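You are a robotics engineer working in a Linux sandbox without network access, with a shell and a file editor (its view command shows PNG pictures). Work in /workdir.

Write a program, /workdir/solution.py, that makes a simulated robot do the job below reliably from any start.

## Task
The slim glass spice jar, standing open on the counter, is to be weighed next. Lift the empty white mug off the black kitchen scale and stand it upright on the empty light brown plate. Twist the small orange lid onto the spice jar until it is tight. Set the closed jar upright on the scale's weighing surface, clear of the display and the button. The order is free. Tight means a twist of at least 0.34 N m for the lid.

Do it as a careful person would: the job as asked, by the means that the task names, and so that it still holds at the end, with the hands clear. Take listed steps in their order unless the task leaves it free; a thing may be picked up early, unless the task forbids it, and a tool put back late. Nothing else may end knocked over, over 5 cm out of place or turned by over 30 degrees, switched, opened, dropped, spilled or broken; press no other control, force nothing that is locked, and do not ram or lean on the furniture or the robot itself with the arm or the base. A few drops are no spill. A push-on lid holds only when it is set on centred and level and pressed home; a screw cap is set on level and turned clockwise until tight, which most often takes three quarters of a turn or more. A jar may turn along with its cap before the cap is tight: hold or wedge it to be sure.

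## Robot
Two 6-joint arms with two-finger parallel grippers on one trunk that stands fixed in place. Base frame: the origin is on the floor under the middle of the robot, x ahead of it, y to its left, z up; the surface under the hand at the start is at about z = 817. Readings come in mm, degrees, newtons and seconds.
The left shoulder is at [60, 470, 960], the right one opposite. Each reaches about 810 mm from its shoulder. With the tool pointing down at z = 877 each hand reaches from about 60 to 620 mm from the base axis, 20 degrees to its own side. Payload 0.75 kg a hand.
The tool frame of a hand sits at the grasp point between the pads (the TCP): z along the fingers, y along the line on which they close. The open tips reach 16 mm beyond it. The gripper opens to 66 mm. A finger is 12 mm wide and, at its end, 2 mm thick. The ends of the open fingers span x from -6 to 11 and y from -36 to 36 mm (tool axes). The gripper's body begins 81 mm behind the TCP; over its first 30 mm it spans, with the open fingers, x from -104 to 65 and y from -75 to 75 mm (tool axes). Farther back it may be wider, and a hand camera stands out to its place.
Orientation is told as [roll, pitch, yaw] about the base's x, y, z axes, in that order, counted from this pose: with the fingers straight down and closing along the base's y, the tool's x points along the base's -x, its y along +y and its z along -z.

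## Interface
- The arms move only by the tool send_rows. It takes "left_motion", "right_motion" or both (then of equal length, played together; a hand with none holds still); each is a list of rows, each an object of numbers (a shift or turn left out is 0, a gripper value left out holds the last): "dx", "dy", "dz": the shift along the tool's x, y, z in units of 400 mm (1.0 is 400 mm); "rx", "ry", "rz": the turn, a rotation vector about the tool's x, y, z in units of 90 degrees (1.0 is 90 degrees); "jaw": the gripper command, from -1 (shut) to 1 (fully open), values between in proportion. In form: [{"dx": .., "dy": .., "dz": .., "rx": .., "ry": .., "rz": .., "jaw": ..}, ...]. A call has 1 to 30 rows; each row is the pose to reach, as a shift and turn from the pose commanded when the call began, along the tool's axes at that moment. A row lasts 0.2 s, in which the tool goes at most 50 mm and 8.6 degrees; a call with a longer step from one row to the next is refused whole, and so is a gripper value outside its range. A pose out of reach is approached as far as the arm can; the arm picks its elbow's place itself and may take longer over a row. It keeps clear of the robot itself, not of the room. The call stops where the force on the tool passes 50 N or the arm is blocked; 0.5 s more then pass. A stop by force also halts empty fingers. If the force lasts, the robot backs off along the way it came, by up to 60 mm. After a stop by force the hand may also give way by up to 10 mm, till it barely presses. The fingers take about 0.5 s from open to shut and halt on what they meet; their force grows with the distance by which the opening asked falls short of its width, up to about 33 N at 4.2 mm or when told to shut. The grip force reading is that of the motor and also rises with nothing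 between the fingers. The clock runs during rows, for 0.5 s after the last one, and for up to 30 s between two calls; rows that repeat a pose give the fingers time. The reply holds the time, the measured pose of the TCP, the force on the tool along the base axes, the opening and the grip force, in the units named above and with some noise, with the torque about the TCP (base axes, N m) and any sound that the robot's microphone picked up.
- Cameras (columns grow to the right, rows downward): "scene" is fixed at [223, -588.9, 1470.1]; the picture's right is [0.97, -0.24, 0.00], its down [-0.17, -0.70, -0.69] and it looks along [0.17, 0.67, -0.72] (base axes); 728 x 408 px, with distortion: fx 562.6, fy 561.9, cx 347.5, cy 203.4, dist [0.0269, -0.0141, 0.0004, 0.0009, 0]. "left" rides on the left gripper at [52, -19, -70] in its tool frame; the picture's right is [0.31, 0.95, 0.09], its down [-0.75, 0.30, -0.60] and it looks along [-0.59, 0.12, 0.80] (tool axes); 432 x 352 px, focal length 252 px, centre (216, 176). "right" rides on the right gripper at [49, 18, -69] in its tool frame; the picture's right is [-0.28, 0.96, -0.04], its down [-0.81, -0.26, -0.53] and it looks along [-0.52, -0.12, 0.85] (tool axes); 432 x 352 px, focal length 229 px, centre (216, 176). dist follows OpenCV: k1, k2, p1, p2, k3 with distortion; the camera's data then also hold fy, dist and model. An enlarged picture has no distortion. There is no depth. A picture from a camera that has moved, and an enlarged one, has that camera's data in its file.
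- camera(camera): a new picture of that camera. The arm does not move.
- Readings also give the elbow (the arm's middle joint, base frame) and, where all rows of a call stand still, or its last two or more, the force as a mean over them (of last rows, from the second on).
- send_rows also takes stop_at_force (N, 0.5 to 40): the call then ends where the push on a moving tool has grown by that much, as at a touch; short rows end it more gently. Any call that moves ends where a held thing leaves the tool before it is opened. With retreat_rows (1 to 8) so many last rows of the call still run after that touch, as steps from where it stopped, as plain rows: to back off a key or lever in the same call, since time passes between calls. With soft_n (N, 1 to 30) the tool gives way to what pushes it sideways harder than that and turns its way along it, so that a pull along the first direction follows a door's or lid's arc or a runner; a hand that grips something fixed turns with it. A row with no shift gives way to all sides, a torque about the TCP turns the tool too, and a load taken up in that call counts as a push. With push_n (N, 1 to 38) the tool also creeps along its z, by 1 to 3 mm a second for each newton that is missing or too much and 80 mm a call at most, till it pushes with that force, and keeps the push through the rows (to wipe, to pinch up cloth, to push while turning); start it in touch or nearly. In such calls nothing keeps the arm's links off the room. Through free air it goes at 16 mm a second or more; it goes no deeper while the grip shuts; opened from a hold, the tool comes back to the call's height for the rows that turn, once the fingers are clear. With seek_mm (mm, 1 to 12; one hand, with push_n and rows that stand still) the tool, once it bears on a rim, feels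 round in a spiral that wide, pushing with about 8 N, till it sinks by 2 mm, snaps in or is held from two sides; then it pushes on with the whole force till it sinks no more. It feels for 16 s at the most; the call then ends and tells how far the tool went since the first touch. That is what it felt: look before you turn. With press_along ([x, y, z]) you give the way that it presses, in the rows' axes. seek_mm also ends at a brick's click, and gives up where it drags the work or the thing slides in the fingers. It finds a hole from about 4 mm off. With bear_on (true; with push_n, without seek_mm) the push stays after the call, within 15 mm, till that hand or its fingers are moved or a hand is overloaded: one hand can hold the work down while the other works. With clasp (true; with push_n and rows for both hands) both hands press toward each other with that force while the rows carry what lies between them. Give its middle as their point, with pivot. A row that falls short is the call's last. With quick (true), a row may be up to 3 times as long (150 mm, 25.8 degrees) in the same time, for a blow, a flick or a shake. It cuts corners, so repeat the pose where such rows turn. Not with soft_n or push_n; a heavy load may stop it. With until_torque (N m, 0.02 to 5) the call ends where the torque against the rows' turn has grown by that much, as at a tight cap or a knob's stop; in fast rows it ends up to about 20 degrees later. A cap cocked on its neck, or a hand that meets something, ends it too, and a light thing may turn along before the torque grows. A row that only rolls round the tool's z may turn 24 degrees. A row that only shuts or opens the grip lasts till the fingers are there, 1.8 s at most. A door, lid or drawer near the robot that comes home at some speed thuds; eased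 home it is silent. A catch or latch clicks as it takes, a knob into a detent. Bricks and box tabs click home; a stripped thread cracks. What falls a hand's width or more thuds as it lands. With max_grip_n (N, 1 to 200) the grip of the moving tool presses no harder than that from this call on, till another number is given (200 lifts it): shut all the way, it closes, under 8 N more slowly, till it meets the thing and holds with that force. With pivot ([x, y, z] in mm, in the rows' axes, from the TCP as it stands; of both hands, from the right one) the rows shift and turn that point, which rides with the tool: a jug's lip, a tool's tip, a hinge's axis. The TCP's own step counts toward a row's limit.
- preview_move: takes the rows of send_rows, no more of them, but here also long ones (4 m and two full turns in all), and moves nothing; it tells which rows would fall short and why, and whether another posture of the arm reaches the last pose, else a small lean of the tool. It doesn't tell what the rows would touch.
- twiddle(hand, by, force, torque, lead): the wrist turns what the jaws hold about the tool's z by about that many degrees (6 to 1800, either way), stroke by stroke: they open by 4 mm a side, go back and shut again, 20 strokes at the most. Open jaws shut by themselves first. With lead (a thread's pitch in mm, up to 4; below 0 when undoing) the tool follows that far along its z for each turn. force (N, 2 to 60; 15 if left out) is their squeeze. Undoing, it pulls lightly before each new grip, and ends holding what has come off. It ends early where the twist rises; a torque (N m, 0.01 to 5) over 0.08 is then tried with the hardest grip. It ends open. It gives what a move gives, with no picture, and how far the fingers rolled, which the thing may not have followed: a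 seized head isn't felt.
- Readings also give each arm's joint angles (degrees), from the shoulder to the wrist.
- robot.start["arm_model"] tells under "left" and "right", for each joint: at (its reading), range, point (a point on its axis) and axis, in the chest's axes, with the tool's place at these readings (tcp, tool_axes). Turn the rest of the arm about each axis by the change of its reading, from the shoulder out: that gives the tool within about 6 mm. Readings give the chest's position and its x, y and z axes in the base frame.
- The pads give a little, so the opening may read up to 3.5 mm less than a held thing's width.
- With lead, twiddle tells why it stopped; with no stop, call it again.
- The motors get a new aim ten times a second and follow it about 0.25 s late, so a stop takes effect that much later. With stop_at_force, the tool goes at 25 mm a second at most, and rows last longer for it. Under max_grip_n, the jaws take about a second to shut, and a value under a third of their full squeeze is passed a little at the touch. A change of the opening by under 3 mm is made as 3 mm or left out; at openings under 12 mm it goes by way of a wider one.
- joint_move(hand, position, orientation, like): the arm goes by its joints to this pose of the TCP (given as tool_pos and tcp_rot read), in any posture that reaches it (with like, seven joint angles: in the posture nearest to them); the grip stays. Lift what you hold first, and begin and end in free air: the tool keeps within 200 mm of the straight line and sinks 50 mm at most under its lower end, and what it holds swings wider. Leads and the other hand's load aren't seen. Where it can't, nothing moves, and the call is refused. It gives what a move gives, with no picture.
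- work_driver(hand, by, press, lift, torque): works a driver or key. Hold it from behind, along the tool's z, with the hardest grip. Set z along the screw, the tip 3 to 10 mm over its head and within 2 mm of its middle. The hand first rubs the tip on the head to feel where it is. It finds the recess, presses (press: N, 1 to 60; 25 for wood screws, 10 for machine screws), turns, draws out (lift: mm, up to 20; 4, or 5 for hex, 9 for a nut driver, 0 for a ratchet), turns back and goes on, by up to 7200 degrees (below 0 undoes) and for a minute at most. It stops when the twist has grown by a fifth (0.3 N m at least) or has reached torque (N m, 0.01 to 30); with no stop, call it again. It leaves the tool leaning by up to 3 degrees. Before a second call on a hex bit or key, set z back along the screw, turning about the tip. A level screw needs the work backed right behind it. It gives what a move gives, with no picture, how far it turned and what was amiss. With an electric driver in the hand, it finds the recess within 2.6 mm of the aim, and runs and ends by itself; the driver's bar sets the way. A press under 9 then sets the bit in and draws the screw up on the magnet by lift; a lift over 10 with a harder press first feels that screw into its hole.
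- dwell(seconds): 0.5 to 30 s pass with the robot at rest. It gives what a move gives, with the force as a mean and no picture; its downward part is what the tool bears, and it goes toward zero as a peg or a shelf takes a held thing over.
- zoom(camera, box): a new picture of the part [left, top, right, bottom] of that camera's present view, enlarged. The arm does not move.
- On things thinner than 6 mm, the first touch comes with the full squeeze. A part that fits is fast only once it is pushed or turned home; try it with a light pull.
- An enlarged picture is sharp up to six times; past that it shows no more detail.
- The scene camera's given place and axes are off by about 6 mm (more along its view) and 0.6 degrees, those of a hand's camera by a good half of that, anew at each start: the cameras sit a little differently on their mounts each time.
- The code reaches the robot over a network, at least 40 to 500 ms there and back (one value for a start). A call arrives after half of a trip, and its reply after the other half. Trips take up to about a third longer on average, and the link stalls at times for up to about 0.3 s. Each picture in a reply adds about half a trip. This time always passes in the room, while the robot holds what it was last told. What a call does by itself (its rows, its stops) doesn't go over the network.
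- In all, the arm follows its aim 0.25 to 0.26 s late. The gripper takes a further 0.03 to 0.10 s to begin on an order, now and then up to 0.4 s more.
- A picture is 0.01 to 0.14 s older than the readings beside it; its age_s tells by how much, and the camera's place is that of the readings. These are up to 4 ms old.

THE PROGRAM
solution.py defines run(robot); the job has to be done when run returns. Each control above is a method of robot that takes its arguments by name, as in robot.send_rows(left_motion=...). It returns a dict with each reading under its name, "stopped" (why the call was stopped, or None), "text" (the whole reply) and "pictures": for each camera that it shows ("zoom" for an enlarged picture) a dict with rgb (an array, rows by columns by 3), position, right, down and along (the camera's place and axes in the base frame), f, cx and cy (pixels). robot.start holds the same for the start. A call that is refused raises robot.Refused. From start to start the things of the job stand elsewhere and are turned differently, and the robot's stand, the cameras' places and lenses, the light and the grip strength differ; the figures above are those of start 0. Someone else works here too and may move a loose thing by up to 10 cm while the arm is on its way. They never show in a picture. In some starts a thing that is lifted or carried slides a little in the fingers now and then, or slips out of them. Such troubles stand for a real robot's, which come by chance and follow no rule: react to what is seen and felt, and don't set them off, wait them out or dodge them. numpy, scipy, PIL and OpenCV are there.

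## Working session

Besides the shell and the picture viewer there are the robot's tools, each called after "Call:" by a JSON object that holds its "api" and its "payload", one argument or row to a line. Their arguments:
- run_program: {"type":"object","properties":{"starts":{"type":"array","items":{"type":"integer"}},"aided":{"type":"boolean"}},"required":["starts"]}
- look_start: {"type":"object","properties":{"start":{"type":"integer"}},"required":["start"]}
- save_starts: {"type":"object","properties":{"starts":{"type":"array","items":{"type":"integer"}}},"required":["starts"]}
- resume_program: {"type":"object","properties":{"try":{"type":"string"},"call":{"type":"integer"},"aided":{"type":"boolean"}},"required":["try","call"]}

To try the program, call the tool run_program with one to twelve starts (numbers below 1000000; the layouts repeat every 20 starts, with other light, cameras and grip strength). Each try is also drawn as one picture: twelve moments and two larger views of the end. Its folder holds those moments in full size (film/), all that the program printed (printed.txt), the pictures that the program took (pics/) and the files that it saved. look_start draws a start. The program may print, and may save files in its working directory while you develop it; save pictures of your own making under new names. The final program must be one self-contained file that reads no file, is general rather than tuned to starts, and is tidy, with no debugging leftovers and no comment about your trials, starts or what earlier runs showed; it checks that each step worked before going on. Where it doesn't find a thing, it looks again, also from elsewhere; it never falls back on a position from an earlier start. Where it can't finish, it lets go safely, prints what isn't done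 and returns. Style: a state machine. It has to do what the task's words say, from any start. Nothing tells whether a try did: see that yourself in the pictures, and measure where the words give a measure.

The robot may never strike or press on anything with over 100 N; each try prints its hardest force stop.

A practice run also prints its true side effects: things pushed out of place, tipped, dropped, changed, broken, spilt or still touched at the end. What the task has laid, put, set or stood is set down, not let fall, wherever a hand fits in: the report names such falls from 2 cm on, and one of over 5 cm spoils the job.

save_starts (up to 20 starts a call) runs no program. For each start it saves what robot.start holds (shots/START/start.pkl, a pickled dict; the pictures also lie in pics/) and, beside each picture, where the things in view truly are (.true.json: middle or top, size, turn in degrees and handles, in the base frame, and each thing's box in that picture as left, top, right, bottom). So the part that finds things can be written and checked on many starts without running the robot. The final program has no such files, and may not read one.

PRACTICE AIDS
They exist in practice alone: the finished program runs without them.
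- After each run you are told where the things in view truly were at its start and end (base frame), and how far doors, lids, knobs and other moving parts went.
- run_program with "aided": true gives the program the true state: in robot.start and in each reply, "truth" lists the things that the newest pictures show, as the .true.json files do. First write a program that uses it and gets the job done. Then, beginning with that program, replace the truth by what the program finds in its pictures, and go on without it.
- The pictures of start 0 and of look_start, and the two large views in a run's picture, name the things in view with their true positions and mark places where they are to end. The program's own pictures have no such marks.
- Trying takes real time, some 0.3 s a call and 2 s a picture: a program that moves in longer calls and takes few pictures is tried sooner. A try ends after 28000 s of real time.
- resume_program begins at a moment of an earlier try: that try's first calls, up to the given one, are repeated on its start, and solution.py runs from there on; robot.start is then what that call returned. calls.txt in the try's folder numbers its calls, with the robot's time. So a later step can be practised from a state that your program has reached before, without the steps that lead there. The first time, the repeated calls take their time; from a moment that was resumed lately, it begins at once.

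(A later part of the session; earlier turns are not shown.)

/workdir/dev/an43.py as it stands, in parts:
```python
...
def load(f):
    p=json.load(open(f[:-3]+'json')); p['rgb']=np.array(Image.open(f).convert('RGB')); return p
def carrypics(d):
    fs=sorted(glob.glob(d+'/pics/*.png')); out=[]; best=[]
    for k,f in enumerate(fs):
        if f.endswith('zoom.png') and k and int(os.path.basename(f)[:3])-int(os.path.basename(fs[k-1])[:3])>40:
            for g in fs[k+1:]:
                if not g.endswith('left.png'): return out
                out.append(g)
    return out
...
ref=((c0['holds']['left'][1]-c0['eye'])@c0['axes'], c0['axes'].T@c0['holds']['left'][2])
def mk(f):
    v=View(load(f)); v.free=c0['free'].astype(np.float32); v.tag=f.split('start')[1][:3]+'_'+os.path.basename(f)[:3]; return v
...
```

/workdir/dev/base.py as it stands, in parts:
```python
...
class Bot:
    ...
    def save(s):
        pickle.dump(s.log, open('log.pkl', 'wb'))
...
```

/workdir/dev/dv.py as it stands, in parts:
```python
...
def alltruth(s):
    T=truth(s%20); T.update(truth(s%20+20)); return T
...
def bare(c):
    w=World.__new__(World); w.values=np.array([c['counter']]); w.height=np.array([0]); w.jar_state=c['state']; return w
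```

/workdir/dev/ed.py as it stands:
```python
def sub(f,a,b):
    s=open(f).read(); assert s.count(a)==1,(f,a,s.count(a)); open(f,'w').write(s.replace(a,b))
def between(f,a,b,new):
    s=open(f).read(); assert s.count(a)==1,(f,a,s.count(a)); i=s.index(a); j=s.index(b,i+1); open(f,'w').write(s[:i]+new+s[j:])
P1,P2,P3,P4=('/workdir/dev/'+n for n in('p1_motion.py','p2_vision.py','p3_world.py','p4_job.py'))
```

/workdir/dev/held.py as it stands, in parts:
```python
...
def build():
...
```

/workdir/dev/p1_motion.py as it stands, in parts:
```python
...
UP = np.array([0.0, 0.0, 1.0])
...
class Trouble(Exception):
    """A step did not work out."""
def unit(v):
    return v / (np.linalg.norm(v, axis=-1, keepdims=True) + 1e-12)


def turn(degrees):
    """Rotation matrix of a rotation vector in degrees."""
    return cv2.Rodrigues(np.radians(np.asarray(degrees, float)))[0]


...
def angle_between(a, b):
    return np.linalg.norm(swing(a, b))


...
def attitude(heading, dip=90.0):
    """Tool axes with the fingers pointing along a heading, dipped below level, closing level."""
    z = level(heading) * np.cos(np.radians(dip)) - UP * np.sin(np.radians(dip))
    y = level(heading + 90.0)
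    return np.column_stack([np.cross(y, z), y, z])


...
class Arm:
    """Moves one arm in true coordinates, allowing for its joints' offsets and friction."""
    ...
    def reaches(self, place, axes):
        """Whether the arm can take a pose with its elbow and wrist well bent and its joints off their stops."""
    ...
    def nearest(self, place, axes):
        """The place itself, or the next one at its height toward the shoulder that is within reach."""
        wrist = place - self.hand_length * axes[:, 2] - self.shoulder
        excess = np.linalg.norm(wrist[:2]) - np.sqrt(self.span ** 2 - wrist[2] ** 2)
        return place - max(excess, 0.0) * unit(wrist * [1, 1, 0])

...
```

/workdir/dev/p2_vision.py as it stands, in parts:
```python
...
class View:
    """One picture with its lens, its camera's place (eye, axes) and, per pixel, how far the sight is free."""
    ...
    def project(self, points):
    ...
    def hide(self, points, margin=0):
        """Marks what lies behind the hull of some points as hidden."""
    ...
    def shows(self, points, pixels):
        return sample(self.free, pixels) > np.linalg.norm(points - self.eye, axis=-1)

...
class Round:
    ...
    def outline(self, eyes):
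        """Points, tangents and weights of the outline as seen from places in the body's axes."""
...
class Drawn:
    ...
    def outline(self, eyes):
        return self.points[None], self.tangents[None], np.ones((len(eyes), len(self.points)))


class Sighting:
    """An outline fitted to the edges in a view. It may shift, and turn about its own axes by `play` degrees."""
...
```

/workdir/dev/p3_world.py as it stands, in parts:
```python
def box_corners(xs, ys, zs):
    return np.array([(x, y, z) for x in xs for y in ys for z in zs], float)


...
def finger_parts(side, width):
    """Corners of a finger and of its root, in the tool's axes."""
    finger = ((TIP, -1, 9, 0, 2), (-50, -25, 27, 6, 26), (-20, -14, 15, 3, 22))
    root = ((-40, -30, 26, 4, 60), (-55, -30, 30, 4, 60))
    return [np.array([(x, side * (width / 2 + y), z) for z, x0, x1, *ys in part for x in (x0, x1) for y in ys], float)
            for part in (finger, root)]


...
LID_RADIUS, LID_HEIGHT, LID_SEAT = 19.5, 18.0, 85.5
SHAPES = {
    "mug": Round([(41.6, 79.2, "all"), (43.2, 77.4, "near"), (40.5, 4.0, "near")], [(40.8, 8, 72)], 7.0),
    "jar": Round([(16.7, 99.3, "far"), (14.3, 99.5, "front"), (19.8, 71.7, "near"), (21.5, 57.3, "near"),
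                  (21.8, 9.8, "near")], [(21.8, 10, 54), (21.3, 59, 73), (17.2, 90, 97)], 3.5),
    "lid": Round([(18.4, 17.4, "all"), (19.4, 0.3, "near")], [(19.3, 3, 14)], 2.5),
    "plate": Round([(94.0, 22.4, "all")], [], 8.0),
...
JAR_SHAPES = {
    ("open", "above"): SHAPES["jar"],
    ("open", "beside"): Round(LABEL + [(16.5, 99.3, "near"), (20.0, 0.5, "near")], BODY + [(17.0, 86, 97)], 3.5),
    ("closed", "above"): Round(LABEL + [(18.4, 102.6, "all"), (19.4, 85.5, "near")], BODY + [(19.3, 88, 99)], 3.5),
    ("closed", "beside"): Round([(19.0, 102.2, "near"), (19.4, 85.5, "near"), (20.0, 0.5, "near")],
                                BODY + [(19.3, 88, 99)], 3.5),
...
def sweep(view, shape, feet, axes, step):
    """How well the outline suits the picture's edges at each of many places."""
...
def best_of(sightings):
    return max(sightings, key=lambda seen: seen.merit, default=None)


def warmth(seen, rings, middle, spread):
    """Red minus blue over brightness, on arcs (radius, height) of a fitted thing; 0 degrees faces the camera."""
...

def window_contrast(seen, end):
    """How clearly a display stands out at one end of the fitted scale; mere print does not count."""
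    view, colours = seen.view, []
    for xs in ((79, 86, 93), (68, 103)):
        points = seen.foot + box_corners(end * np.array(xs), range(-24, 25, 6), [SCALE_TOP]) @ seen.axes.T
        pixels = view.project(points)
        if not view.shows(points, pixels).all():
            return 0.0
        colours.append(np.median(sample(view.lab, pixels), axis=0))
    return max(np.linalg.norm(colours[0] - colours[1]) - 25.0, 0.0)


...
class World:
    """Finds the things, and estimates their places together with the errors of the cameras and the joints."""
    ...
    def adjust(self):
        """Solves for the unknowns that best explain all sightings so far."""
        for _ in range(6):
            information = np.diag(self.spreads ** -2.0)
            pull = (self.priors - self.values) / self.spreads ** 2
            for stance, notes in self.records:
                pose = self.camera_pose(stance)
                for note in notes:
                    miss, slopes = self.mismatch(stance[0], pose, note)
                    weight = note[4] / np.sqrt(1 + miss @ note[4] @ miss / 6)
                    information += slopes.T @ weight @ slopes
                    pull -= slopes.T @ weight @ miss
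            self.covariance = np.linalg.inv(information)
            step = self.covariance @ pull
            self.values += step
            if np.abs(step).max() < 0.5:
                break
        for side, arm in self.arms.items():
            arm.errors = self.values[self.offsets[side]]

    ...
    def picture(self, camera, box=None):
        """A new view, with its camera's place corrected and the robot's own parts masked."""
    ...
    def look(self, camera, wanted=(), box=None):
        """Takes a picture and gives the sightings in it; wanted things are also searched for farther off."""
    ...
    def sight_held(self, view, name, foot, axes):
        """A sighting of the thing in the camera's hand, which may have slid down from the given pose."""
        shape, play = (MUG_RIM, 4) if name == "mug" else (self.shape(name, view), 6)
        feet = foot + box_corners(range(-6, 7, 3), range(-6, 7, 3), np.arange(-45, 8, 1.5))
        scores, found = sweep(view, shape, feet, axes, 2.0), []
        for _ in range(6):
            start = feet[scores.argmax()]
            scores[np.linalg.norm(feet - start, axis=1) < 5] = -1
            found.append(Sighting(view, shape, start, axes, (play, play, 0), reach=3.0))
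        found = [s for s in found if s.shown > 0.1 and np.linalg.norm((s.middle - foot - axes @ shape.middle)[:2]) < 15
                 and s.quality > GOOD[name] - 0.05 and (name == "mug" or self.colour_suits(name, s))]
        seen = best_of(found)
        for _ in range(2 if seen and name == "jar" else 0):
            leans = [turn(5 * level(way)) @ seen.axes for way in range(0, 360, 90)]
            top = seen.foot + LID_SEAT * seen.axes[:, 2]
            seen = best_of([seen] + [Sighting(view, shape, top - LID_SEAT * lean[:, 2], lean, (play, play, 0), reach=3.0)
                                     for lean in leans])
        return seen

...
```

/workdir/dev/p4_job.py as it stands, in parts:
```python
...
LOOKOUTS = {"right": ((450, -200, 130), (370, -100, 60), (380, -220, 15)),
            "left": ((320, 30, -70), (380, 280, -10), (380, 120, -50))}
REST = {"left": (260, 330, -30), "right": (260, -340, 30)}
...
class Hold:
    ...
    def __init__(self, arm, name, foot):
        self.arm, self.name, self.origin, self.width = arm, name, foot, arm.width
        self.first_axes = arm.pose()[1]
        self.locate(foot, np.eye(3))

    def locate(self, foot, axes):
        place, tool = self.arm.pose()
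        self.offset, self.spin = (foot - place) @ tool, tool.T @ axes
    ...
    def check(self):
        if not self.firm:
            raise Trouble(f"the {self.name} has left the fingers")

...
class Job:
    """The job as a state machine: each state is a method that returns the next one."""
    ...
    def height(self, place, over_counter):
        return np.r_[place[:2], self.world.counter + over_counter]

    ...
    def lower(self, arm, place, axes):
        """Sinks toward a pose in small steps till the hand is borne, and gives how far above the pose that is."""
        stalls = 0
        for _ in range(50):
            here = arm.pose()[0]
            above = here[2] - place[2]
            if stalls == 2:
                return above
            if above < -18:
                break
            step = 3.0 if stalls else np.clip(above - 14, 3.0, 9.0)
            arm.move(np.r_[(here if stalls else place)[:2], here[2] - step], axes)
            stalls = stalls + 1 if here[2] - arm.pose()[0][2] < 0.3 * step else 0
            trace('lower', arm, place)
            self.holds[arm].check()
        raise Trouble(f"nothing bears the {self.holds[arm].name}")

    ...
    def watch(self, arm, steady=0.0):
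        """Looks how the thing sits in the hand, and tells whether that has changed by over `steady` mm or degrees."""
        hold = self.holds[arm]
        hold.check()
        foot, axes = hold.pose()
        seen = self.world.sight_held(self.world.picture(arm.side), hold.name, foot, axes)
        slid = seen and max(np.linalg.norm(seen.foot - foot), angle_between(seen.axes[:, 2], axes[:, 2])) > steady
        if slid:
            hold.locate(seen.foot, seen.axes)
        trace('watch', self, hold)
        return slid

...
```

View /workdir/tmp/v.png

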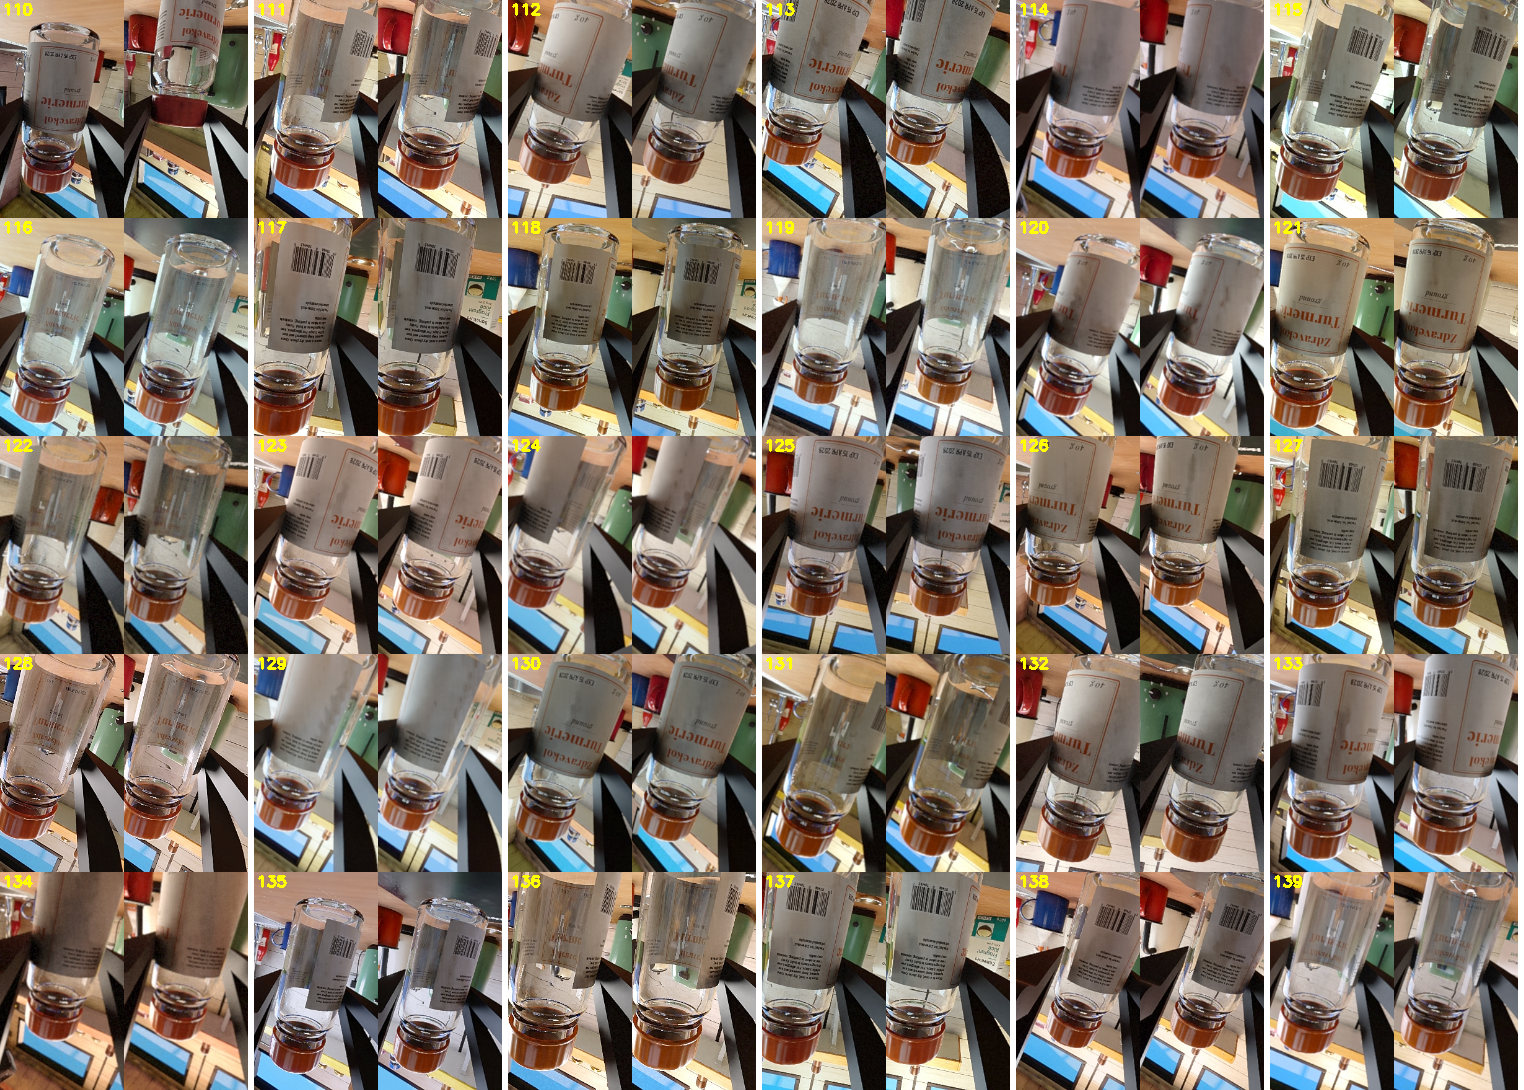

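```bash
cd /workdir/dev && export OMP_NUM_THREADS=1 && cat > an50.py <<'EOF'
from held import *
items=build()
for d in sorted(glob.glob('../runs/026_start*')+glob.glob('../runs/03[12]_start*')):
    if d.endswith('110'): continue
    fs=carrypics(d); v=mk(fs[0])
    s=bare(dict(counter=820,state='closed')).sight_held(v,'jar',v.eye+v.axes@ref[0],v.axes@ref[1])
    if not s: print(d,'none'); continue
    print(d[-3:],(s.foot-v.eye-v.axes@ref[0]),end='; ')
    rel=((s.foot-v.eye)@v.axes,v.axes.T@s.axes)
    for f in fs if d.endswith('134') else fs[1::3]:
        v=mk(f); items.append((v.tag,v,v.eye+v.axes@rel[0],v.axes@rel[1],0,820))
pickle.dump([(t,dict(rgb=(v.rgb*255).round().astype(np.uint8),f=v.focal[0],cx=v.centre[0]+.5,cy=v.centre[1]+.5,position=v.eye,right=v.axes[:,0],down=v.axes[:,1],along=v.axes[:,2]),v.free.astype(np.float16),*r) for t,v,*r in items],open('../tmp/held.pkl','wb'))
def one(it):
    tag,view,foot,axes,true,counter=it; o=[]
    shape=BARE
    feet = foot + box_corners(range(-6, 7, 3), range(-6, 7, 3), np.arange(-45, 8, 1.5))
    scores = sweep(view, shape, feet, axes, 2.0)
    for _ in range(10):
        start = feet[scores.argmax()]
        scores[np.linalg.norm(feet - start, axis=1) < 5] = -1
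        s=Sighting(view, shape, start, axes, (6, 6, 0), reach=3.0)
        t=warmth(s,((19,LID_SEAT+14),(19,LID_SEAT+9),(19,LID_SEAT+4)),0,50)
        o.append(((s.foot-foot)[2]-true,s.quality,s.merit,*(np.percentile(t,[25,50]) if len(t) else (0,0))))
    return o
R=np.array(Pool(2).map(one,items)); np.save('../tmp/an50.npy',R)
print(); print(len(R))
good=abs(R[...,0])<3.5; far=abs(R[...,0])>15; mid=~good&~far
for n,m in (('good',good),('mid',mid),('far',far)):
    print(n,m.sum())
    for p in (0,2,25,50,75,98,100): print('  ',p,np.percentile(R[m][:,1:],p,axis=0)*100)
for name,sc in (('merit',R[...,2]),('m+.3w25',R[...,2]+.3*R[...,3]),('m+.5w25',R[...,2]+.5*R[...,3]),('m+1w25',R[...,2]+R[...,3]),('m+.5w50',R[...,2]+.5*R[...,4]),('m+w50',R[...,2]+R[...,4])):
    g=np.where(good,sc,0).max(1); 
    print(name,'margin mid',np.sort(g-np.where(mid,sc,0).max(1))[:6]*100,'far',np.sort(g-np.where(far,sc,0).max(1))[:6]*100)
g=np.where(good,R[...,2],0).max(1)
for k in np.argsort(g)[:4]: print(items[k][0],R[k,:,0])
EOF
time python an50.py
```

```text
111 [ 3.6  1.4 -5.4]; 112 [  1.4   7.6 -14.1]; ../runs/026_start113 none
114 [  8.1   3.4 -10.2]; 115 [1.4 3.7 0.4]; 116 [ 9.3 -2.7  0.8]; ../runs/026_start117 none
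118 [12.8 -2.9  2.6]; 119 [-2.8  6.5 -2.6]; ../runs/031_start120 none
121 [-3.  -6.3  8.2]; 122 [-3.3 -2.4 -1.1]; 123 [  4.    8.3 -33.5]; ../runs/031_start124 none
125 [-8.7  1.9 -6.8]; 126 [ -6.8  -6.2 -13.7]; 127 [-4.  0. -5.]; ../runs/031_start128 none
../runs/031_start129 none
../runs/032_start130 none
../runs/032_start131 none
132 [-2.9 11.2  2. ]; 133 [-3.5  2.   1. ]; 134 [ -1.8   3.5 -11.7]; 135 [ 3.8  5.3 -6.2]; 136 [-9.4 -3.2 -4.8]; 137 [-11.7  -3.9  -9.6]; 138 [ 10.1  17.4 -33.6]; ../runs/032_start139 none

163
good 416
   0 [28.  24.1 -2.5  5.1]
   2 [33.9 30.7  0.9  6.5]
   25 [50.5 46.4 14.9 35.9]
   50 [62.1 56.8 21.7 42.6]
   75 [68.3 61.8 30.7 54.1]
   98 [80.6 68.8 54.8 62. ]
   100 [83.7 70.2 57.2 67.3]
mid 519
   0 [ 24.7  22.6 -37.7 -37. ]
   2 [31.1 28.3 -1.8  3.9]
   25 [44.2 39.9  8.2 21.3]
   50 [49.7 44.9 14.8 32.2]
   75 [55.4 50.  21.5 46.4]
   98 [65.7 59.  47.8 61.3]
   100 [75.  65.6 54.7 66.2]
far 695
   0 [ 20.6  19.3 -34.3 -17.9]
   2 [30.7 26.9 -2.8 -0.7]
   25 [44.9 38.5  2.7  5.8]
   50 [50.1 43.6  5.4  9.6]
   75 [55.4 48.2  9.2 15.8]
   98 [68.3 58.1 19.1 28.7]
   100 [74.  62.  29.  33.4]
merit margin mid [-25.8 -17.5 -14.   -8.8  -8.3  -6.2] far [-17.  -16.1 -11.   -9.1  -8.4  -7.8]
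m+.3w25 margin mid [-37.1 -18.  -14.2 -12.7 -12.1 -11.3] far [-14.  -12.7  -7.5  -6.6  -4.5  -3.1]
m+.5w25 margin mid [-44.7 -18.4 -15.3 -15.  -14.6 -14.4] far [-12.  -10.4  -5.7  -5.2  -1.5  -0.5]
m+1w25 margin mid [-63.6 -24.2 -21.9 -20.8 -19.2 -14.7] far [-7.  -4.7 -3.7  0.6  5.7  6.2]
m+.5w50 margin mid [-44.2 -25.1 -20.2 -15.9 -14.5 -14.3] far [-7.  -6.9 -1.2  5.9  9.8 10. ]
m+w50 margin mid [-62.7 -42.9 -38.9 -35.3 -28.3 -23. ] far [ 1.6  3.2  5.3  9.6 11.6 11.7]
137_205 [  3.5 -15.  -28.8 -24.6 -18.7 -30.  -23.5 -40.5  -2.6   8.4]
137_199 [-18.7  -5.8 -27.9 -15.3   1.2 -23.6  -6.6 -10.9 -21.7 -35.8]
110_274 [-1.9 24.7 10.7 35.5 14.9 13.2 19.9  1.  -5.  10.1]
112_243 [-17.3   1.6   9.2 -10.3  -0.2 -34.6 -23.2 -36.6  -5.6  -4.3]
real	0m12.081s
user	0m15.421s
sys	0m3.314s
```

```bash
cd /workdir && cat runs/032_start134/pics/230_left.json; ls runs/032_start134; head -5 runs/032_start134/calls.txt | cut -c1-400; ls shots | tr '\n' ' '
```

```text
{"position": [196.4, -145.1, 895.5], "right": [0.4872, 0.8539, -0.1829], "down": [-0.2611, 0.3423, 0.9026], "along": [0.8333, -0.3919, 0.3898], "f": 240.9, "cx": 216.0, "cy": 176.0, "age_s": 0.035}calls.txt
film
film.png
pics
printed.txt
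solution.py
1 0.9 s joint_move
2 1.8 s joint_move
3 1.9 s camera
4 11.3 s zoom
5 11.9 s zoom
0 1 10 11 12 13 14 15 16 17 18 19 2 20 21 22 23 24 25 26 27 28 29 3 30 31 32 33 34 35 36 37 38 39 4 5 6 7 8 9 
```

Call:
{"api": "save_starts", "payload": {
  "starts": [110,111,112,113,114,115,116,117,118,119,120,121,122,123,124]
}}

```text
shots/110: start.pkl, pics/000_scene.true.json, pics/000_right.true.json, pics/000_left.true.json
shots/111: start.pkl, pics/000_scene.true.json, pics/000_right.true.json, pics/000_left.true.json
shots/112: start.pkl, pics/000_scene.true.json, pics/000_right.true.json, pics/000_left.true.json
shots/113: start.pkl, pics/000_scene.true.json, pics/000_right.true.json, pics/000_left.true.json
shots/114: start.pkl, pics/000_scene.true.json, pics/000_right.true.json, pics/000_left.true.json
shots/115: start.pkl, pics/000_scene.true.json, pics/000_right.true.json, pics/000_left.true.json
shots/116: start.pkl, pics/000_scene.true.json, pics/000_right.true.json, pics/000_left.true.json
shots/117: start.pkl, pics/000_scene.true.json, pics/000_right.true.json, pics/000_left.true.json
shots/118: start.pkl, pics/000_scene.true.json, pics/000_right.true.json, pics/000_left.true.json
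shots/119: start.pkl, pics/000_scene.true.json, pics/000_right.true.json, pics/000_left.true.json
shots/120: start.pkl, pics/000_scene.true.json, pics/000_right.true.json, pics/000_left.true.json
shots/121: start.pkl, pics/000_scene.true.json, pics/000_right.true.json, pics/000_left.true.json
shots/122: start.pkl, pics/000_scene.true.json, pics/000_right.true.json, pics/000_left.true.json
shots/123: start.pkl, pics/000_scene.true.json, pics/000_right.true.json, pics/000_left.true.json
shots/124: start.pkl, pics/000_scene.true.json, pics/000_right.true.json, pics/000_left.true.json
```

Call:
{"api": "save_starts", "payload": {
  "starts": [125,126,127,128,129,130,131,132,133,134,135,136,137,138,139]
}}

```text
shots/125: start.pkl, pics/000_scene.true.json, pics/000_right.true.json, pics/000_left.true.json
shots/126: start.pkl, pics/000_scene.true.json, pics/000_right.true.json, pics/000_left.true.json
shots/127: start.pkl, pics/000_scene.true.json, pics/000_right.true.json, pics/000_left.true.json
shots/128: start.pkl, pics/000_scene.true.json, pics/000_right.true.json, pics/000_left.true.json
shots/129: start.pkl, pics/000_scene.true.json, pics/000_right.true.json, pics/000_left.true.json
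shots/130: start.pkl, pics/000_scene.true.json, pics/000_right.true.json, pics/000_left.true.json
shots/131: start.pkl, pics/000_scene.true.json, pics/000_right.true.json, pics/000_left.true.json
shots/132: start.pkl, pics/000_scene.true.json, pics/000_right.true.json, pics/000_left.true.json
shots/133: start.pkl, pics/000_scene.true.json, pics/000_right.true.json, pics/000_left.true.json
shots/134: start.pkl, pics/000_scene.true.json, pics/000_right.true.json, pics/000_left.true.json
shots/135: start.pkl, pics/000_scene.true.json, pics/000_right.true.json, pics/000_left.true.json
shots/136: start.pkl, pics/000_scene.true.json, pics/000_right.true.json, pics/000_left.true.json
shots/137: start.pkl, pics/000_scene.true.json, pics/000_right.true.json, pics/000_left.true.json
shots/138: start.pkl, pics/000_scene.true.json, pics/000_right.true.json, pics/000_left.true.json
shots/139: start.pkl, pics/000_scene.true.json, pics/000_right.true.json, pics/000_left.true.json
```

```bash
cd /workdir/dev && export OMP_NUM_THREADS=1 && cat > mkheld.py <<'EOF'
from held import *
class L0:
    def __init__(s,r): s.reading=r; s.next=r
    def call(s,*a,**k): return s.next
def run_items(d,every=True):
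    s=int(d.split('start')[1]); r=pickle.load(open(f'../shots/{s}/start.pkl','rb')); link=L0(r)
    arms={k:Arm(link,k) for k in('left','right')}; w=World(link,arms); w.picture('left')
    offset,spin=w.brackets['left']; m=w.values[w.mounts['left']]
    offset,spin=offset+spin@m[:3],spin@turn(m[3:])
    A=attitude(0,19.0); foot_t=(-52*UP)@A+[2.5,0,8]; out=[]
    for f in carrypics(d):
        v=View(load(f)); v.tag=f'{s}_'+os.path.basename(f)[:3]
        tool=v.axes@spin.T; place=v.eye-tool@offset
        for part in finger_parts(1,41.5)+finger_parts(-1,41.5): v.hide(place+part@tool.T,3)
        out.append([v.tag,v,place+tool@foot_t,tool@A.T,0,820])
    return out
def pack(items): return [(t,dict(rgb=(v.rgb*255).round().astype(np.uint8),f=v.focal[0],cx=v.centre[0]+.5,cy=v.centre[1]+.5,position=v.eye,right=v.axes[:,0],down=v.axes[:,1],along=v.axes[:,2]),v.free.astype(np.float16),*r) for t,v,*r in items]
def unpack(it):
    v=View(it[1]); v.free=it[2].astype(np.float32); v.tag=it[0]; return (it[0],v,*it[3:])
if __name__=='__main__':
    items=[i for i in build() if not i[0].startswith('110')]
    for d in sorted(glob.glob('../runs/026_start*')+glob.glob('../runs/03[12]_start*')):
        its=run_items(d)
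        if d.endswith('110'):
            for k,i in enumerate(its): i[4]=0 if k<2 else -35 if k<6 else -41
        items+=its if d[-3:] in('110','134') else its[::2]
    pickle.dump(pack(items),open('../tmp/held.pkl','wb')); print(len(items))
EOF
python mkheld.py && cat > an50.py <<'EOF'
from mkheld import *
items=pickle.load(open('../tmp/held.pkl','rb'))
def one(it):
    tag,view,foot,axes,true,counter=unpack(it); o=[]
    shape=BARE
    feet = foot + box_corners(range(-6, 7, 3), range(-6, 7, 3), np.arange(-45, 8, 1.5))
    scores = sweep(view, shape, feet, axes, 2.0)
    for _ in range(10):
        start = feet[scores.argmax()]
        scores[np.linalg.norm(feet - start, axis=1) < 5] = -1
        s=Sighting(view, shape, start, axes, (6, 6, 0), reach=3.0)
        t=warmth(s,((19,LID_SEAT+14),(19,LID_SEAT+9),(19,LID_SEAT+4)),0,50)
        u=warmth(s,((19,LID_SEAT+21),(19,LID_SEAT+25),(19,LID_SEAT+29)),0,50)
        o.append(((s.foot-foot)[2]-true,s.quality,s.merit,np.median(t) if len(t) else 0,np.median(u) if len(u) else 0))
    return o
R=np.array(Pool(2).map(one,items)); np.save('../tmp/an50.npy',R)
good=abs(R[...,0])<4.5; far=abs(R[...,0])>15; mid=(abs(R[...,0])>7)&~far
for n,m in (('good',good),('mid',mid),('far',far)):
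    print(n,m.sum())
    for p in (0,2,25,50,75,98,100): print('  ',p,np.percentile(R[m][:,1:],p,axis=0)*100)
for name,sc in (('merit',R[...,2]),('m+.3w',R[...,2]+.3*R[...,3]),('m+.5w',R[...,2]+.5*R[...,3]),('m+.3dw',R[...,2]+.3*(R[...,3]-R[...,4].clip(0))),('m+.5dw',R[...,2]+.5*(R[...,3]-R[...,4].clip(0))),('m+dw',R[...,2]+(R[...,3]-R[...,4].clip(0)))):
    g=np.where(good,sc,0).max(1); 
    print(name,'margin mid',np.sort(g-np.where(mid,sc,0).max(1))[:6]*100,'far',np.sort(g-np.where(far,sc,0).max(1))[:6]*100)
g=np.where(good,R[...,2],0).max(1)
for k in np.argsort(g)[:4]: print(items[k][0],R[k,:,0])
b=np.where(good,R[...,2],0).argmax(1); B=R[np.arange(len(R)),b]
print('best good: lid warmth',np.sort(B[:,3])[:10]*100,'above',np.sort(B[:,4])[-10:]*100)
EOF
time python an50.py
```

```text
224
good 662
   0 [ 18.8  16.7  15.2 -47.9]
   2 [ 34.3  31.4  23.7 -41.2]
   25 [ 52.3  47.7  37.2 -21.2]
   50 [ 62.8  57.1  43.3 -12.6]
   75 [68.2 62.  52.8  7.5]
   98 [79.9 68.6 62.7 31. ]
   100 [83.7 71.3 70.1 50.3]
mid 443
   0 [ 28.   25.   -0.8 -38.2]
   2 [ 34.   31.2   9.4 -29.1]
   25 [45.7 40.9 17.6 10.2]
   50 [50.4 45.1 27.  29.1]
   75 [54.8 49.7 38.2 45.3]
   98 [64.1 57.  55.9 62.2]
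   100 [69.  61.  65.4 65.6]
far 951
   0 [ 20.8  19.9  -2.7 -39.7]
   2 [34.7 31.  -0.6 -4.4]
   25 [45.8 40.2  5.4 15.9]
   50 [50.7 44.2  9.2 29.8]
   75 [56.  48.3 15.  38.2]
   98 [65.8 56.7 29.  54.6]
   100 [70.2 60.5 34.5 69.5]
merit margin mid [1.  1.2 1.7 2.6 3.3 4.3] far [-10.3  -5.7  -4.4  -4.1  -2.6  -1.6]
m+.3w margin mid [0.5 3.8 3.8 5.1 5.1 5.5] far [0.2 5.3 5.6 5.7 6.7 8. ]
m+.5w margin mid [-2.2  3.1  4.4  5.1  5.5  5.5] far [ 7.5 10.  12.2 12.3 13.  13.1]
m+.3dw margin mid [0.5 3.8 5.5 5.7 6.6 6.6] far [10.4 12.9 14.1 15.  15.3 15.5]
m+.5dw margin mid [-2.2  3.1  4.4  5.1  5.5  5.5] far [14.8 14.9 15.7 18.6 20.8 21.1]
m+dw margin mid [-9.2 -4.  -2.3  0.3  1.4  2. ] far [12.6 13.3 13.7 16.9 17.2 18.9]
110_281 [-2.3  0.7 14.  -2.5 -3.5  8.7  9.9 -0.9 32.7 29.5]
110_274 [-2.3 10.4 11.2 -4.  12.2 13.4 -7.  -5.7 12.2 32.6]
110_277 [-2.1 14.2 11.2 15.3 -6.1 -2.2  9.7  3.2 34.7 28.1]
110_283 [-2.6  1.2 14.7 10.7 31.9 13.1 36.9 -0.5  3.  19.8]
best good: lid warmth [21.7 23.3 23.7 24.1 24.9 25.  25.1 25.3 25.4 25.8] above [22.2 25.1 29.  29.1 29.3 29.7 30.2 30.3 30.6 30.6]
real	0m10.510s
user	0m19.900s
sys	0m0.310s
```

```bash
cd /workdir/dev && cat an46.py; cat final.sh; python mont.py 3 0.8 0.8 ../runs/032_start134/pics/{287_scene,288_zoom,318_scene}.png; cp ../tmp/v.png ../tmp/v1.png 2>/dev/null; cat mont.py
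```

```text
from dv import *
exec(open('/workdir/dev/p4_job.py').read())
class R:
    start=log(76,'028')[0][2]
    class Refused(Exception): pass
J=Job(R()); w=J.world; w.values[w.height]=820; w.expect('scale',np.array([430.,2000,820]))
arm=J.right; pic=R.start['pictures']['right']
def shown(name,foot,place,axes):
    place=arm.nearest(place,axes); v=View(pic); o,s=w.brackets['right']; v.eye,v.axes=place+axes@o,axes@s
    for part in finger_parts(1,66)+finger_parts(-1,66): v.hide(place+part@axes.T,3)
    p,t,ww=(a[0] for a in SHAPES[name].outline((v.eye-foot)[None])); p=p+foot
    return (v.shows(p,v.project(p))*ww).sum()/ww.sum()
V={'lid':[lambda p,a:p+125*UP+25*a[:,0], lambda p,a:J.height(p+a@[25,0,-100],146), lambda p,a:p-28*a[:,2]],
   'jar':[lambda p,a:p+130*UP, lambda p,a:p-130*a[:,2], lambda p,a:p-130*a[:,2]+15*a[:,0], lambda p,a:p+65*UP+25*a[:,0], lambda p,a:p-65*a[:,2]+25*a[:,0]]}
for name,h in(('lid',10),('jar',68)):
    print(name)
    for y in(-300,-200,-100,-30,30):
        o=[]
        for x in(300,380,460,520,580,630):
            foot=np.array([x,y,820.])
            try: p,a=J.top_grip(name,foot+h*UP)
            except Trouble: o.append('--'); continue
            o.append('d%d h%d '%(round(np.degrees(np.arcsin(-a[2,2]))),round(heading_of(a[:,1])-90)%360)+''.join('%d'%min(9,10*shown(name,foot,f(p,a),a)) for f in V[name]))
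        print(y,*['%-15s'%s for s in o])
#!/bin/sh
cd /workdir; cat dev/p1_motion.py dev/p2_vision.py dev/p3_world.py dev/p4_job.py | grep -v "^ *trace(" > solution.py; python3 -m py_compile solution.py
import sys, cv2, numpy as np
def mont(ims, cols, out, scale=1.0):
    h=max(i.shape[0] for i in ims); w=max(i.shape[1] for i in ims)
    P=[]
    for i in ims:
        a=np.zeros((h,w,3),np.uint8); a[:i.shape[0],:i.shape[1]]=i; P.append(a)
    while len(P)%cols: P.append(np.zeros((h,w,3),np.uint8))
    M=np.vstack([np.hstack(P[k:k+cols]) for k in range(0,len(P),cols)])
    if scale!=1: M=cv2.resize(M,None,fx=scale,fy=scale,interpolation=cv2.INTER_AREA if scale<1 else cv2.INTER_CUBIC)
    cv2.imwrite(out,M)
if __name__=='__main__':
    cols=int(sys.argv[1]); scale=float(sys.argv[2]); g=float(sys.argv[3])
    ims=[]
    for f in sys.argv[4:]:
        im=cv2.imread(f); im=((im/255.)**g*255).astype(np.uint8)
        cv2.putText(im,f.split('/')[-1][:-4],(3,14),0,0.5,(0,255,255),1); ims.append(im)
    mont(ims,cols,'/workdir/tmp/v.png',scale)
```

```bash
cd /workdir/dev && export OMP_NUM_THREADS=1 && md5sum ../solution.py ../tmp/solution_032.py && cat p1_motion.py p2_vision.py p3_world.py p4_job.py | grep -v "^ *trace(" | md5sum && cat > e60.py <<'EOF'
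from ed import *
sub(P3,'''def window_contrast(seen, end):''','''def lid_contrast(seen):
    """How much warmer the side of the fitted jar's lid is than what shows just past its top."""
    side, past = (warmth(seen, [(19, LID_SEAT + z) for z in heights], 0, 50) for heights in ((4, 9, 14), (21, 25, 29)))
    return np.median(side) - max(np.median(past), 0.0) if len(side) and len(past) else 0.0


def window_contrast(seen, end):''')
sub(P3,'''        for _ in range(6):
            start = feet[scores.argmax()]''','''        for _ in range(10):
            start = feet[scores.argmax()]''')
sub(P3,'''        seen = best_of(found)
        for _ in range(2 if seen''','''        # The label's edge and the shoulder can pass for the lid's two edges, but not for its colour.
        tint = 0.3 if shape is JAR_SHAPES["closed", "beside"] else 0.0
        seen = max(found, key=lambda s: s.merit + tint * lid_contrast(s), default=None)
        for _ in range(2 if seen''')
sub(P4,'''        self.locate(foot, np.eye(3))

    def locate''','''        self.locate(foot, np.eye(3))
        self.first_offset = self.offset

    def locate''')
sub(P4,'''        stalls = 0
        for _ in range(50):''','''        hold, stalls = self.holds[arm], 0
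        for _ in range(50):''')
sub(P4,'''            if above < -18:
''','''            if above < -18 - np.linalg.norm(hold.offset - hold.first_offset):
''')
sub(P4,'''            self.holds[arm].check()
        raise Trouble(f"nothing bears the {self.holds[arm].name}")''','''            hold.check()
        raise Trouble(f"nothing bears the {hold.name}")''')
EOF
python e60.py && cat > an51.py <<'EOF'
from mkheld import *
items=pickle.load(open('../tmp/held.pkl','rb'))
def one(it):
    tag,v,foot,axes,true,counter=unpack(it); o=[]
    rng=np.random.default_rng(len(tag)+int(foot[0]*10))
    for k in range(3):
        f=foot+k*rng.normal(0,1.2,3); a=turn(k*rng.normal(0,1.2,3))@axes
        s=bare(dict(counter=counter,state='closed')).sight_held(v,'jar',f,a)
        o.append((s.quality,(s.foot-foot)[2]-true,angle_between(s.axes[:,2],axes[:,2])) if s else (0,99,0))
    return o
R=np.array(Pool(2).map(one,items))
print(len(R))
for p in (0,5,50): print('q',p,np.percentile(R[:,:,0],p,axis=0)*100)
for p in (50,90,98,100): print('dz',p,np.percentile(abs(R[:,:,1]),p,axis=0),'tilt',np.percentile(abs(R[:,:,2]),p,axis=0))
for it,r in zip(items,R):
    if abs(r[:,1]).max()>5 or r[:,2].max()>7: print(it[0],'%.0f'%it[5],*['| q%.0f %5.1f %2.0f'%(100*a,b,c) for a,b,c in r])
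EOF
time python an51.py
```

```text
79d429e2aa7a916d5920b2f850bc9c74  ../solution.py
79d429e2aa7a916d5920b2f850bc9c74  ../tmp/solution_032.py
79d429e2aa7a916d5920b2f850bc9c74  -
224
q 0 [58.1 52.6  0. ]
q 5 [61.9 60.  55.9]
q 50 [68.9 68.7 67.4]
dz 50 [1.1 1.2 1.5] tilt [1.7 1.9 2.1]
dz 90 [2.8 3.  3.3] tilt [3.  3.3 4.4]
dz 98 [4.1 5.8 6.6] tilt [5.7 6.2 7.3]
dz 100 [ 6.2  7.3 99. ] tilt [13.7 13.7 13.3]
24_75_192l -1 | q74  -1.1  2 | q62   6.2  1 | q73  -0.3  3
24_79_186l 0 | q72  -0.9  1 | q71  -0.8  1 | q49  10.7  9
24_80_179l -1 | q58   4.2  3 | q62   1.1  3 | q38   1.4  7
25_87_192l 0 | q61   2.7  3 | q53   7.3  3 | q50   4.7  5
25_87_202l 1 | q63   2.3  3 | q65   2.3  3 | q55   7.0  3
25_89_211l -0 | q62  -1.9  1 | q63  -0.9  0 | q65  -2.6  7
27_73_181l -5 | q65  -0.6  0 | q67  -0.6  0 | q56   6.2  1
110_274 -41 | q71  -1.3 13 | q71  -1.3 13 | q56  -1.5  7
110_277 -41 | q72  -1.3 13 | q72  -1.4 13 | q0  99.0  0
110_281 -41 | q70  -1.2 14 | q70  -1.2 14 | q70  -1.4 13
110_283 -41 | q78  -1.3 13 | q77  -1.3 13 | q77  -1.3 13
117_238 0 | q70   0.1  1 | q70   0.1  1 | q56   8.2  5
118_239 0 | q66   2.7  3 | q64   1.6  1 | q45 -12.1 10
120_200 0 | q68  -0.3  1 | q54   6.4  1 | q68  -0.3  1
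123_240 0 | q70  -5.1  0 | q69  -2.3  2 | q70  -2.3  2
123_248 0 | q71  -5.2  0 | q71  -5.2  0 | q71  -5.3  0
123_255 0 | q72  -2.1  3 | q73  -5.4  0 | q70  -2.3  3
133_216 0 | q72  -6.2  1 | q72  -6.2  1 | q71  -3.0  2
133_221 0 | q71  -6.2  1 | q72  -6.2  1 | q70  -3.4  1
134_238 0 | q58   4.0  3 | q58   2.6  3 | q50  -5.4  7
real	0m37.420s
user	1m12.486s
sys	0m0.372s
```

```bash
cd /workdir/dev && export OMP_NUM_THREADS=1 && cat > an52.py <<'EOF'
from dv import *
exec(open('/workdir/dev/p4_job.py').read())
def job(s):
    class R:
        start=pickle.load(open(f'../shots/{s}/start.pkl','rb'))
        class Refused(Exception): pass
    J=Job(R()); J.world.values[J.world.height]=820; return J
XS,YS=np.arange(230,660,40),np.arange(-380,421,40)
def cover(J,side,look,name='jar'):
    arm=J.left if side=='left' else J.right; axes=attitude(look[2]); place=arm.nearest(J.height(look,220),axes)
    if not arm.reaches(place-.01*unit(place-arm.shoulder),axes): return None
    v=View(J.link.robot.start['pictures'][side]); o,s=J.world.brackets[side]; v.eye,v.axes=place+axes@o,axes@s
    for part in finger_parts(1,66)+finger_parts(-1,66): v.hide(place+part@axes.T,3)
    feet=box_corners(XS,YS,[820]); p,t,w=SHAPES[name].outline(v.eye-feet); p=p+feet[:,None]
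    sh=(v.shows(p,v.project(p))*w).sum(1)/w.sum(1)
    return ((sh>.85)&(np.linalg.norm(feet-v.eye,axis=1)<480)).reshape(len(XS),len(YS))
def show(C):
    print('y    ',*['%4d'%y for y in YS])
    for x,row in zip(XS[::-1],C[::-1]): print('%4d '%x,*['%4.1f'%c if c else '   .' for c in row])
Js=[job(s) for s in (110,117,123,128,134,138)]
if __name__=='__main__':
    show(np.mean([sum(cover(J,side,l).astype(int) for side in LOOKOUTS for l in LOOKOUTS[side]) for J in Js],0))
    for n in('jar','lid','mug','plate','scale'):
        P=np.array([feet(alltruth(s))[n][0] for s in range(20) if n in feet(alltruth(s))]); print(n,P.min(0),P.max(0))
EOF
python an52.py
```

```text
y     -380 -340 -300 -260 -220 -180 -140 -100  -60  -20   20   60  100  140  180  220  260  300  340  380  420
 630     .    .  1.0  1.0  1.0  1.0  1.0  1.0  2.0  1.3  1.5  1.5  1.0  0.5  1.0  1.2  1.0  1.0  1.0  1.0  0.3
 590     .    .  0.7  1.0  1.0  1.2  2.2  2.2  1.7  1.2  2.0  2.0  1.0  1.2  0.8  1.3  1.0  1.0  1.0  0.7    .
 550     .    .    .  1.0  1.0  2.5  4.0  3.0  2.0  1.7  2.0  2.5  1.2  1.0  1.0  1.8  1.0  1.0  1.0  0.5    .
 510     .    .    .  1.0  2.0  4.3  5.0  2.3  1.0  2.0  2.0  3.0  1.8  1.0  1.8  2.0  1.0  1.0  1.0    .    .
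 470   0.8    .    .  1.5  2.2  4.0  3.8  3.7  2.5  2.0  2.0  3.0  2.8  2.0  2.0  2.0  1.2  1.0  1.0    .    .
 430   0.7  1.0  1.0  2.2  2.7  3.7  3.0  3.0  3.2  3.0  3.0  3.5  3.2  2.0  2.0  2.2  1.0  1.0  1.0  1.0  1.0
 390   0.3  0.8  1.0  2.2  3.0  3.0  3.5  4.0  3.7  3.0  3.0  3.8  3.3  1.8  1.5  1.0  1.0  1.0  1.0  1.0  1.0
 350     .  0.2  0.8  1.8  1.7  1.2  2.3  2.8  3.0  2.7  2.0  2.8  1.7  0.7  0.2  0.3  0.3  0.5  0.7  0.8  0.7
 310     .    .  0.2  0.8  0.2  0.2  0.5  1.7  2.2  3.2  2.8  1.8  0.7    .    .    .    .    .    .    .    .
 270     .    .    .    .    .    .    .  0.8  1.2  2.8  2.5  1.0    .    .    .    .    .    .    .    .    .
 230     .    .    .    .    .    .    .  0.2  1.5  1.8  1.2    .    .    .    .    .    .    .    .    .    .
jar [ 278. -186.  810.] [428. -67. 830.]
lid [ 409. -267.  810.] [552. -79. 830.]
mug [406.6 -65.5 828. ] [481.5  82.2 848. ]
plate [359. 154. 810.] [568. 333. 830.]
scale [389. -60. 810.] [464.  80. 830.]
```

```bash
cd /workdir/dev && export OMP_NUM_THREADS=1 && cat > an53.py <<'EOF'
from an52 import *
base=np.array([sum(cover(J,side,l).astype(int) for side in LOOKOUTS for l in LOOKOUTS[side]) for J in Js])
for side in REST: 
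    base=base+np.array([cover(J,side,REST[side]) for J in Js])
print('with rest poses'); show(base.mean(0))
C={}
for side,sg in(('left',1),('right',-1)):
    for x in(260,320,380,450):
        for y in(160,220,280,340):
            for h in(-60,-30,0,30):
                l=(x,sg*y,sg*h); c=[cover(J,side,l) for J in Js]
                if all(k is not None for k in c): C[side,l]=np.array(c)
for _ in range(3):
    k=max(C,key=lambda k:(C[k]&(base==0)).sum()); print(k,(C[k]&(base==0)).sum()/6); base=base+C[k]
show(base.mean(0))
EOF
python an53.py
```

```text
with rest poses
y     -380 -340 -300 -260 -220 -180 -140 -100  -60  -20   20   60  100  140  180  220  260  300  340  380  420
 630     .    .  1.0  1.0  1.0  1.0  1.0  1.0  2.0  1.3  1.5  1.5  1.0  0.5  1.0  1.2  1.0  1.0  1.0  1.0  0.3
 590     .  0.8  1.0  1.0  1.0  1.2  2.2  2.2  1.7  1.2  2.0  2.0  1.0  1.2  0.8  1.3  1.0  1.3  1.3  0.8    .
 550     .  1.0  1.0  2.0  2.0  3.0  4.0  3.0  2.0  1.7  2.0  2.5  1.2  1.0  1.8  2.8  2.0  2.0  2.0  0.7    .
 510     .  1.0  1.0  2.0  3.0  5.3  6.0  2.3  1.0  2.0  2.0  3.0  1.8  2.0  2.8  3.0  2.0  2.0  2.0    .    .
 470   0.8  1.0  1.0  2.5  3.2  5.0  4.8  4.5  2.5  2.0  2.0  3.0  3.3  3.0  3.0  3.0  2.2  2.0  2.0    .    .
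 430   0.7  2.0  2.0  3.2  3.7  4.7  3.8  3.2  3.2  3.0  3.0  3.5  3.3  2.5  3.0  3.2  2.0  2.0  2.0  1.0  1.0
 390   0.3  1.8  2.0  3.2  4.0  3.8  3.5  4.0  3.7  3.0  3.0  3.8  3.3  1.8  2.0  2.0  2.0  2.0  2.0  1.0  1.0
 350   1.0  1.2  1.8  2.8  2.5  1.2  2.3  2.8  3.0  2.7  2.0  2.8  1.7  0.7  0.2  0.8  1.3  1.5  1.7  1.8  1.5
 310   1.0  1.0  1.2  1.8  0.2  0.2  0.5  1.7  2.2  3.2  2.8  1.8  0.7    .    .    .  0.7  1.0  1.0  1.0  1.0
 270   1.0  1.0  1.0  1.0    .    .    .  0.8  1.2  2.8  2.5  1.0    .    .    .    .  1.0  1.0  1.0  0.8  0.8
 230   0.2  0.2  0.5  0.7  0.8  0.5    .  0.2  1.5  1.8  1.2    .    .  0.2  0.5  1.0  0.7  0.7  0.3    .    .
('left', (320, 160, 30)) 12.166666666666666
('right', (260, -160, -30)) 8.0
('left', (260, 160, -30)) 5.333333333333333
y     -380 -340 -300 -260 -220 -180 -140 -100  -60  -20   20   60  100  140  180  220  260  300  340  380  420
 630     .    .  1.0  1.0  1.0  1.0  1.0  1.0  2.0  1.3  1.5  1.5  1.0  0.5  1.0  1.7  1.8  1.0  1.0  1.0  0.3
 590     .  0.8  1.0  1.0  1.5  1.2  2.2  2.2  1.7  1.2  2.0  2.0  1.0  1.5  1.0  2.0  2.0  2.3  2.2  0.8    .
 550     .  1.0  2.0  3.0  3.0  3.0  4.0  3.0  2.0  1.7  3.0  3.5  2.2  2.0  2.7  3.7  3.0  3.0  3.0  1.7    .
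 510   0.3  2.0  2.0  3.0  4.0  5.5  6.0  2.3  1.5  3.0  3.0  4.0  2.8  3.0  3.7  4.0  3.0  3.0  3.0  1.0  1.0
 470   1.8  2.0  2.0  3.5  4.2  5.3  4.8  4.7  3.2  3.0  3.2  4.2  4.3  4.0  4.2  4.0  3.2  3.0  3.0  1.0  1.0
 430   1.7  3.0  3.0  4.2  4.7  5.3  3.8  3.2  3.3  3.7  4.0  5.2  4.3  3.5  4.3  4.2  3.0  3.0  3.3  1.8  1.5
 390   1.3  2.8  3.0  4.2  5.0  4.8  3.5  4.0  4.2  3.2  3.7  5.2  5.3  3.7  4.0  3.0  3.0  3.8  2.7  1.0  1.0
 350   1.0  2.2  2.8  3.8  3.5  2.2  2.3  3.5  3.7  2.7  2.0  3.7  3.3  2.7  2.2  2.3  3.3  2.5  1.7  1.8  1.5
 310   1.0  1.0  1.3  2.8  1.2  1.2  1.5  2.3  2.3  3.2  2.8  1.8  1.7  1.7  2.0  2.0  2.7  1.8  1.0  1.0  1.0
 270   1.0  1.0  1.0  2.0  1.0  1.0  0.7  1.0  1.2  2.8  2.5  1.0  1.0  1.0  1.7  1.8  2.8  2.3  1.8  1.0  0.8
 230   0.2  0.3  1.2  1.7  1.8  1.3  0.2  0.2  1.5  2.2  1.8  1.0  0.7  0.7  0.8  1.8  1.7  1.5  0.8  0.2    .
```

```bash
cd /workdir/dev && grep -n "lid_contrast\|first_offset" p3_world.py p4_job.py && cat build.sh x_slide.py && grep -n "LOOKOUT" p4_job.py
```

```text
p3_world.py:93:def lid_contrast(seen):
p3_world.py:341:        seen = max(found, key=lambda s: s.merit + tint * lid_contrast(s), default=None)
p4_job.py:36:        self.first_offset = self.offset
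p4_job.py:191:            if above < -18 - np.linalg.norm(hold.offset - hold.first_offset):
#!/bin/sh
cd /workdir; cat dev/p1_motion.py dev/p2_vision.py dev/p3_world.py dev/p4_job.py dev/tracer.py dev/logwrap.py > solution.py; python3 -m py_compile solution.py

_watch0 = Job.watch; _did = []
def _watch(self, arm, steady=0.0):
    r = _watch0(self, arm, steady)
    hold = self.holds[arm]
    gap = self.world.off_scale(hold.pose()[0]) - 21.5
    if hold.name == 'jar' and arm is self.left and not _did and gap < 26:
        _did.append(1); p, m = arm.pose()
        back = np.array([0, min(gap - 6, 0), 0]); say('TEST regrip', gap)
        arm.move(p + back, m, 2.0, step=10); p = p + back
        self.lower(arm, p - 31*UP, m); arm.relax(); arm.jaws(60)
        arm.move(p + 4*UP, m @ turn([0, 11 * (1 if int(self.world.counter) % 2 else -1), 0]), 1.5, step=10); arm.jaws(0)
        arm.move(p + 4*UP, m, 2.0, step=10)
        hold.offset = hold.offset - 4*UP @ m
    return r
Job.watch = _watch
15:LOOKOUTS = {"right": ((450, -200, 130), (370, -100, 60), (380, -220, 15)),
138:            for lookout in LOOKOUTS[arm.side]:
457:        for lookout in LOOKOUTS[arm.side]:
```

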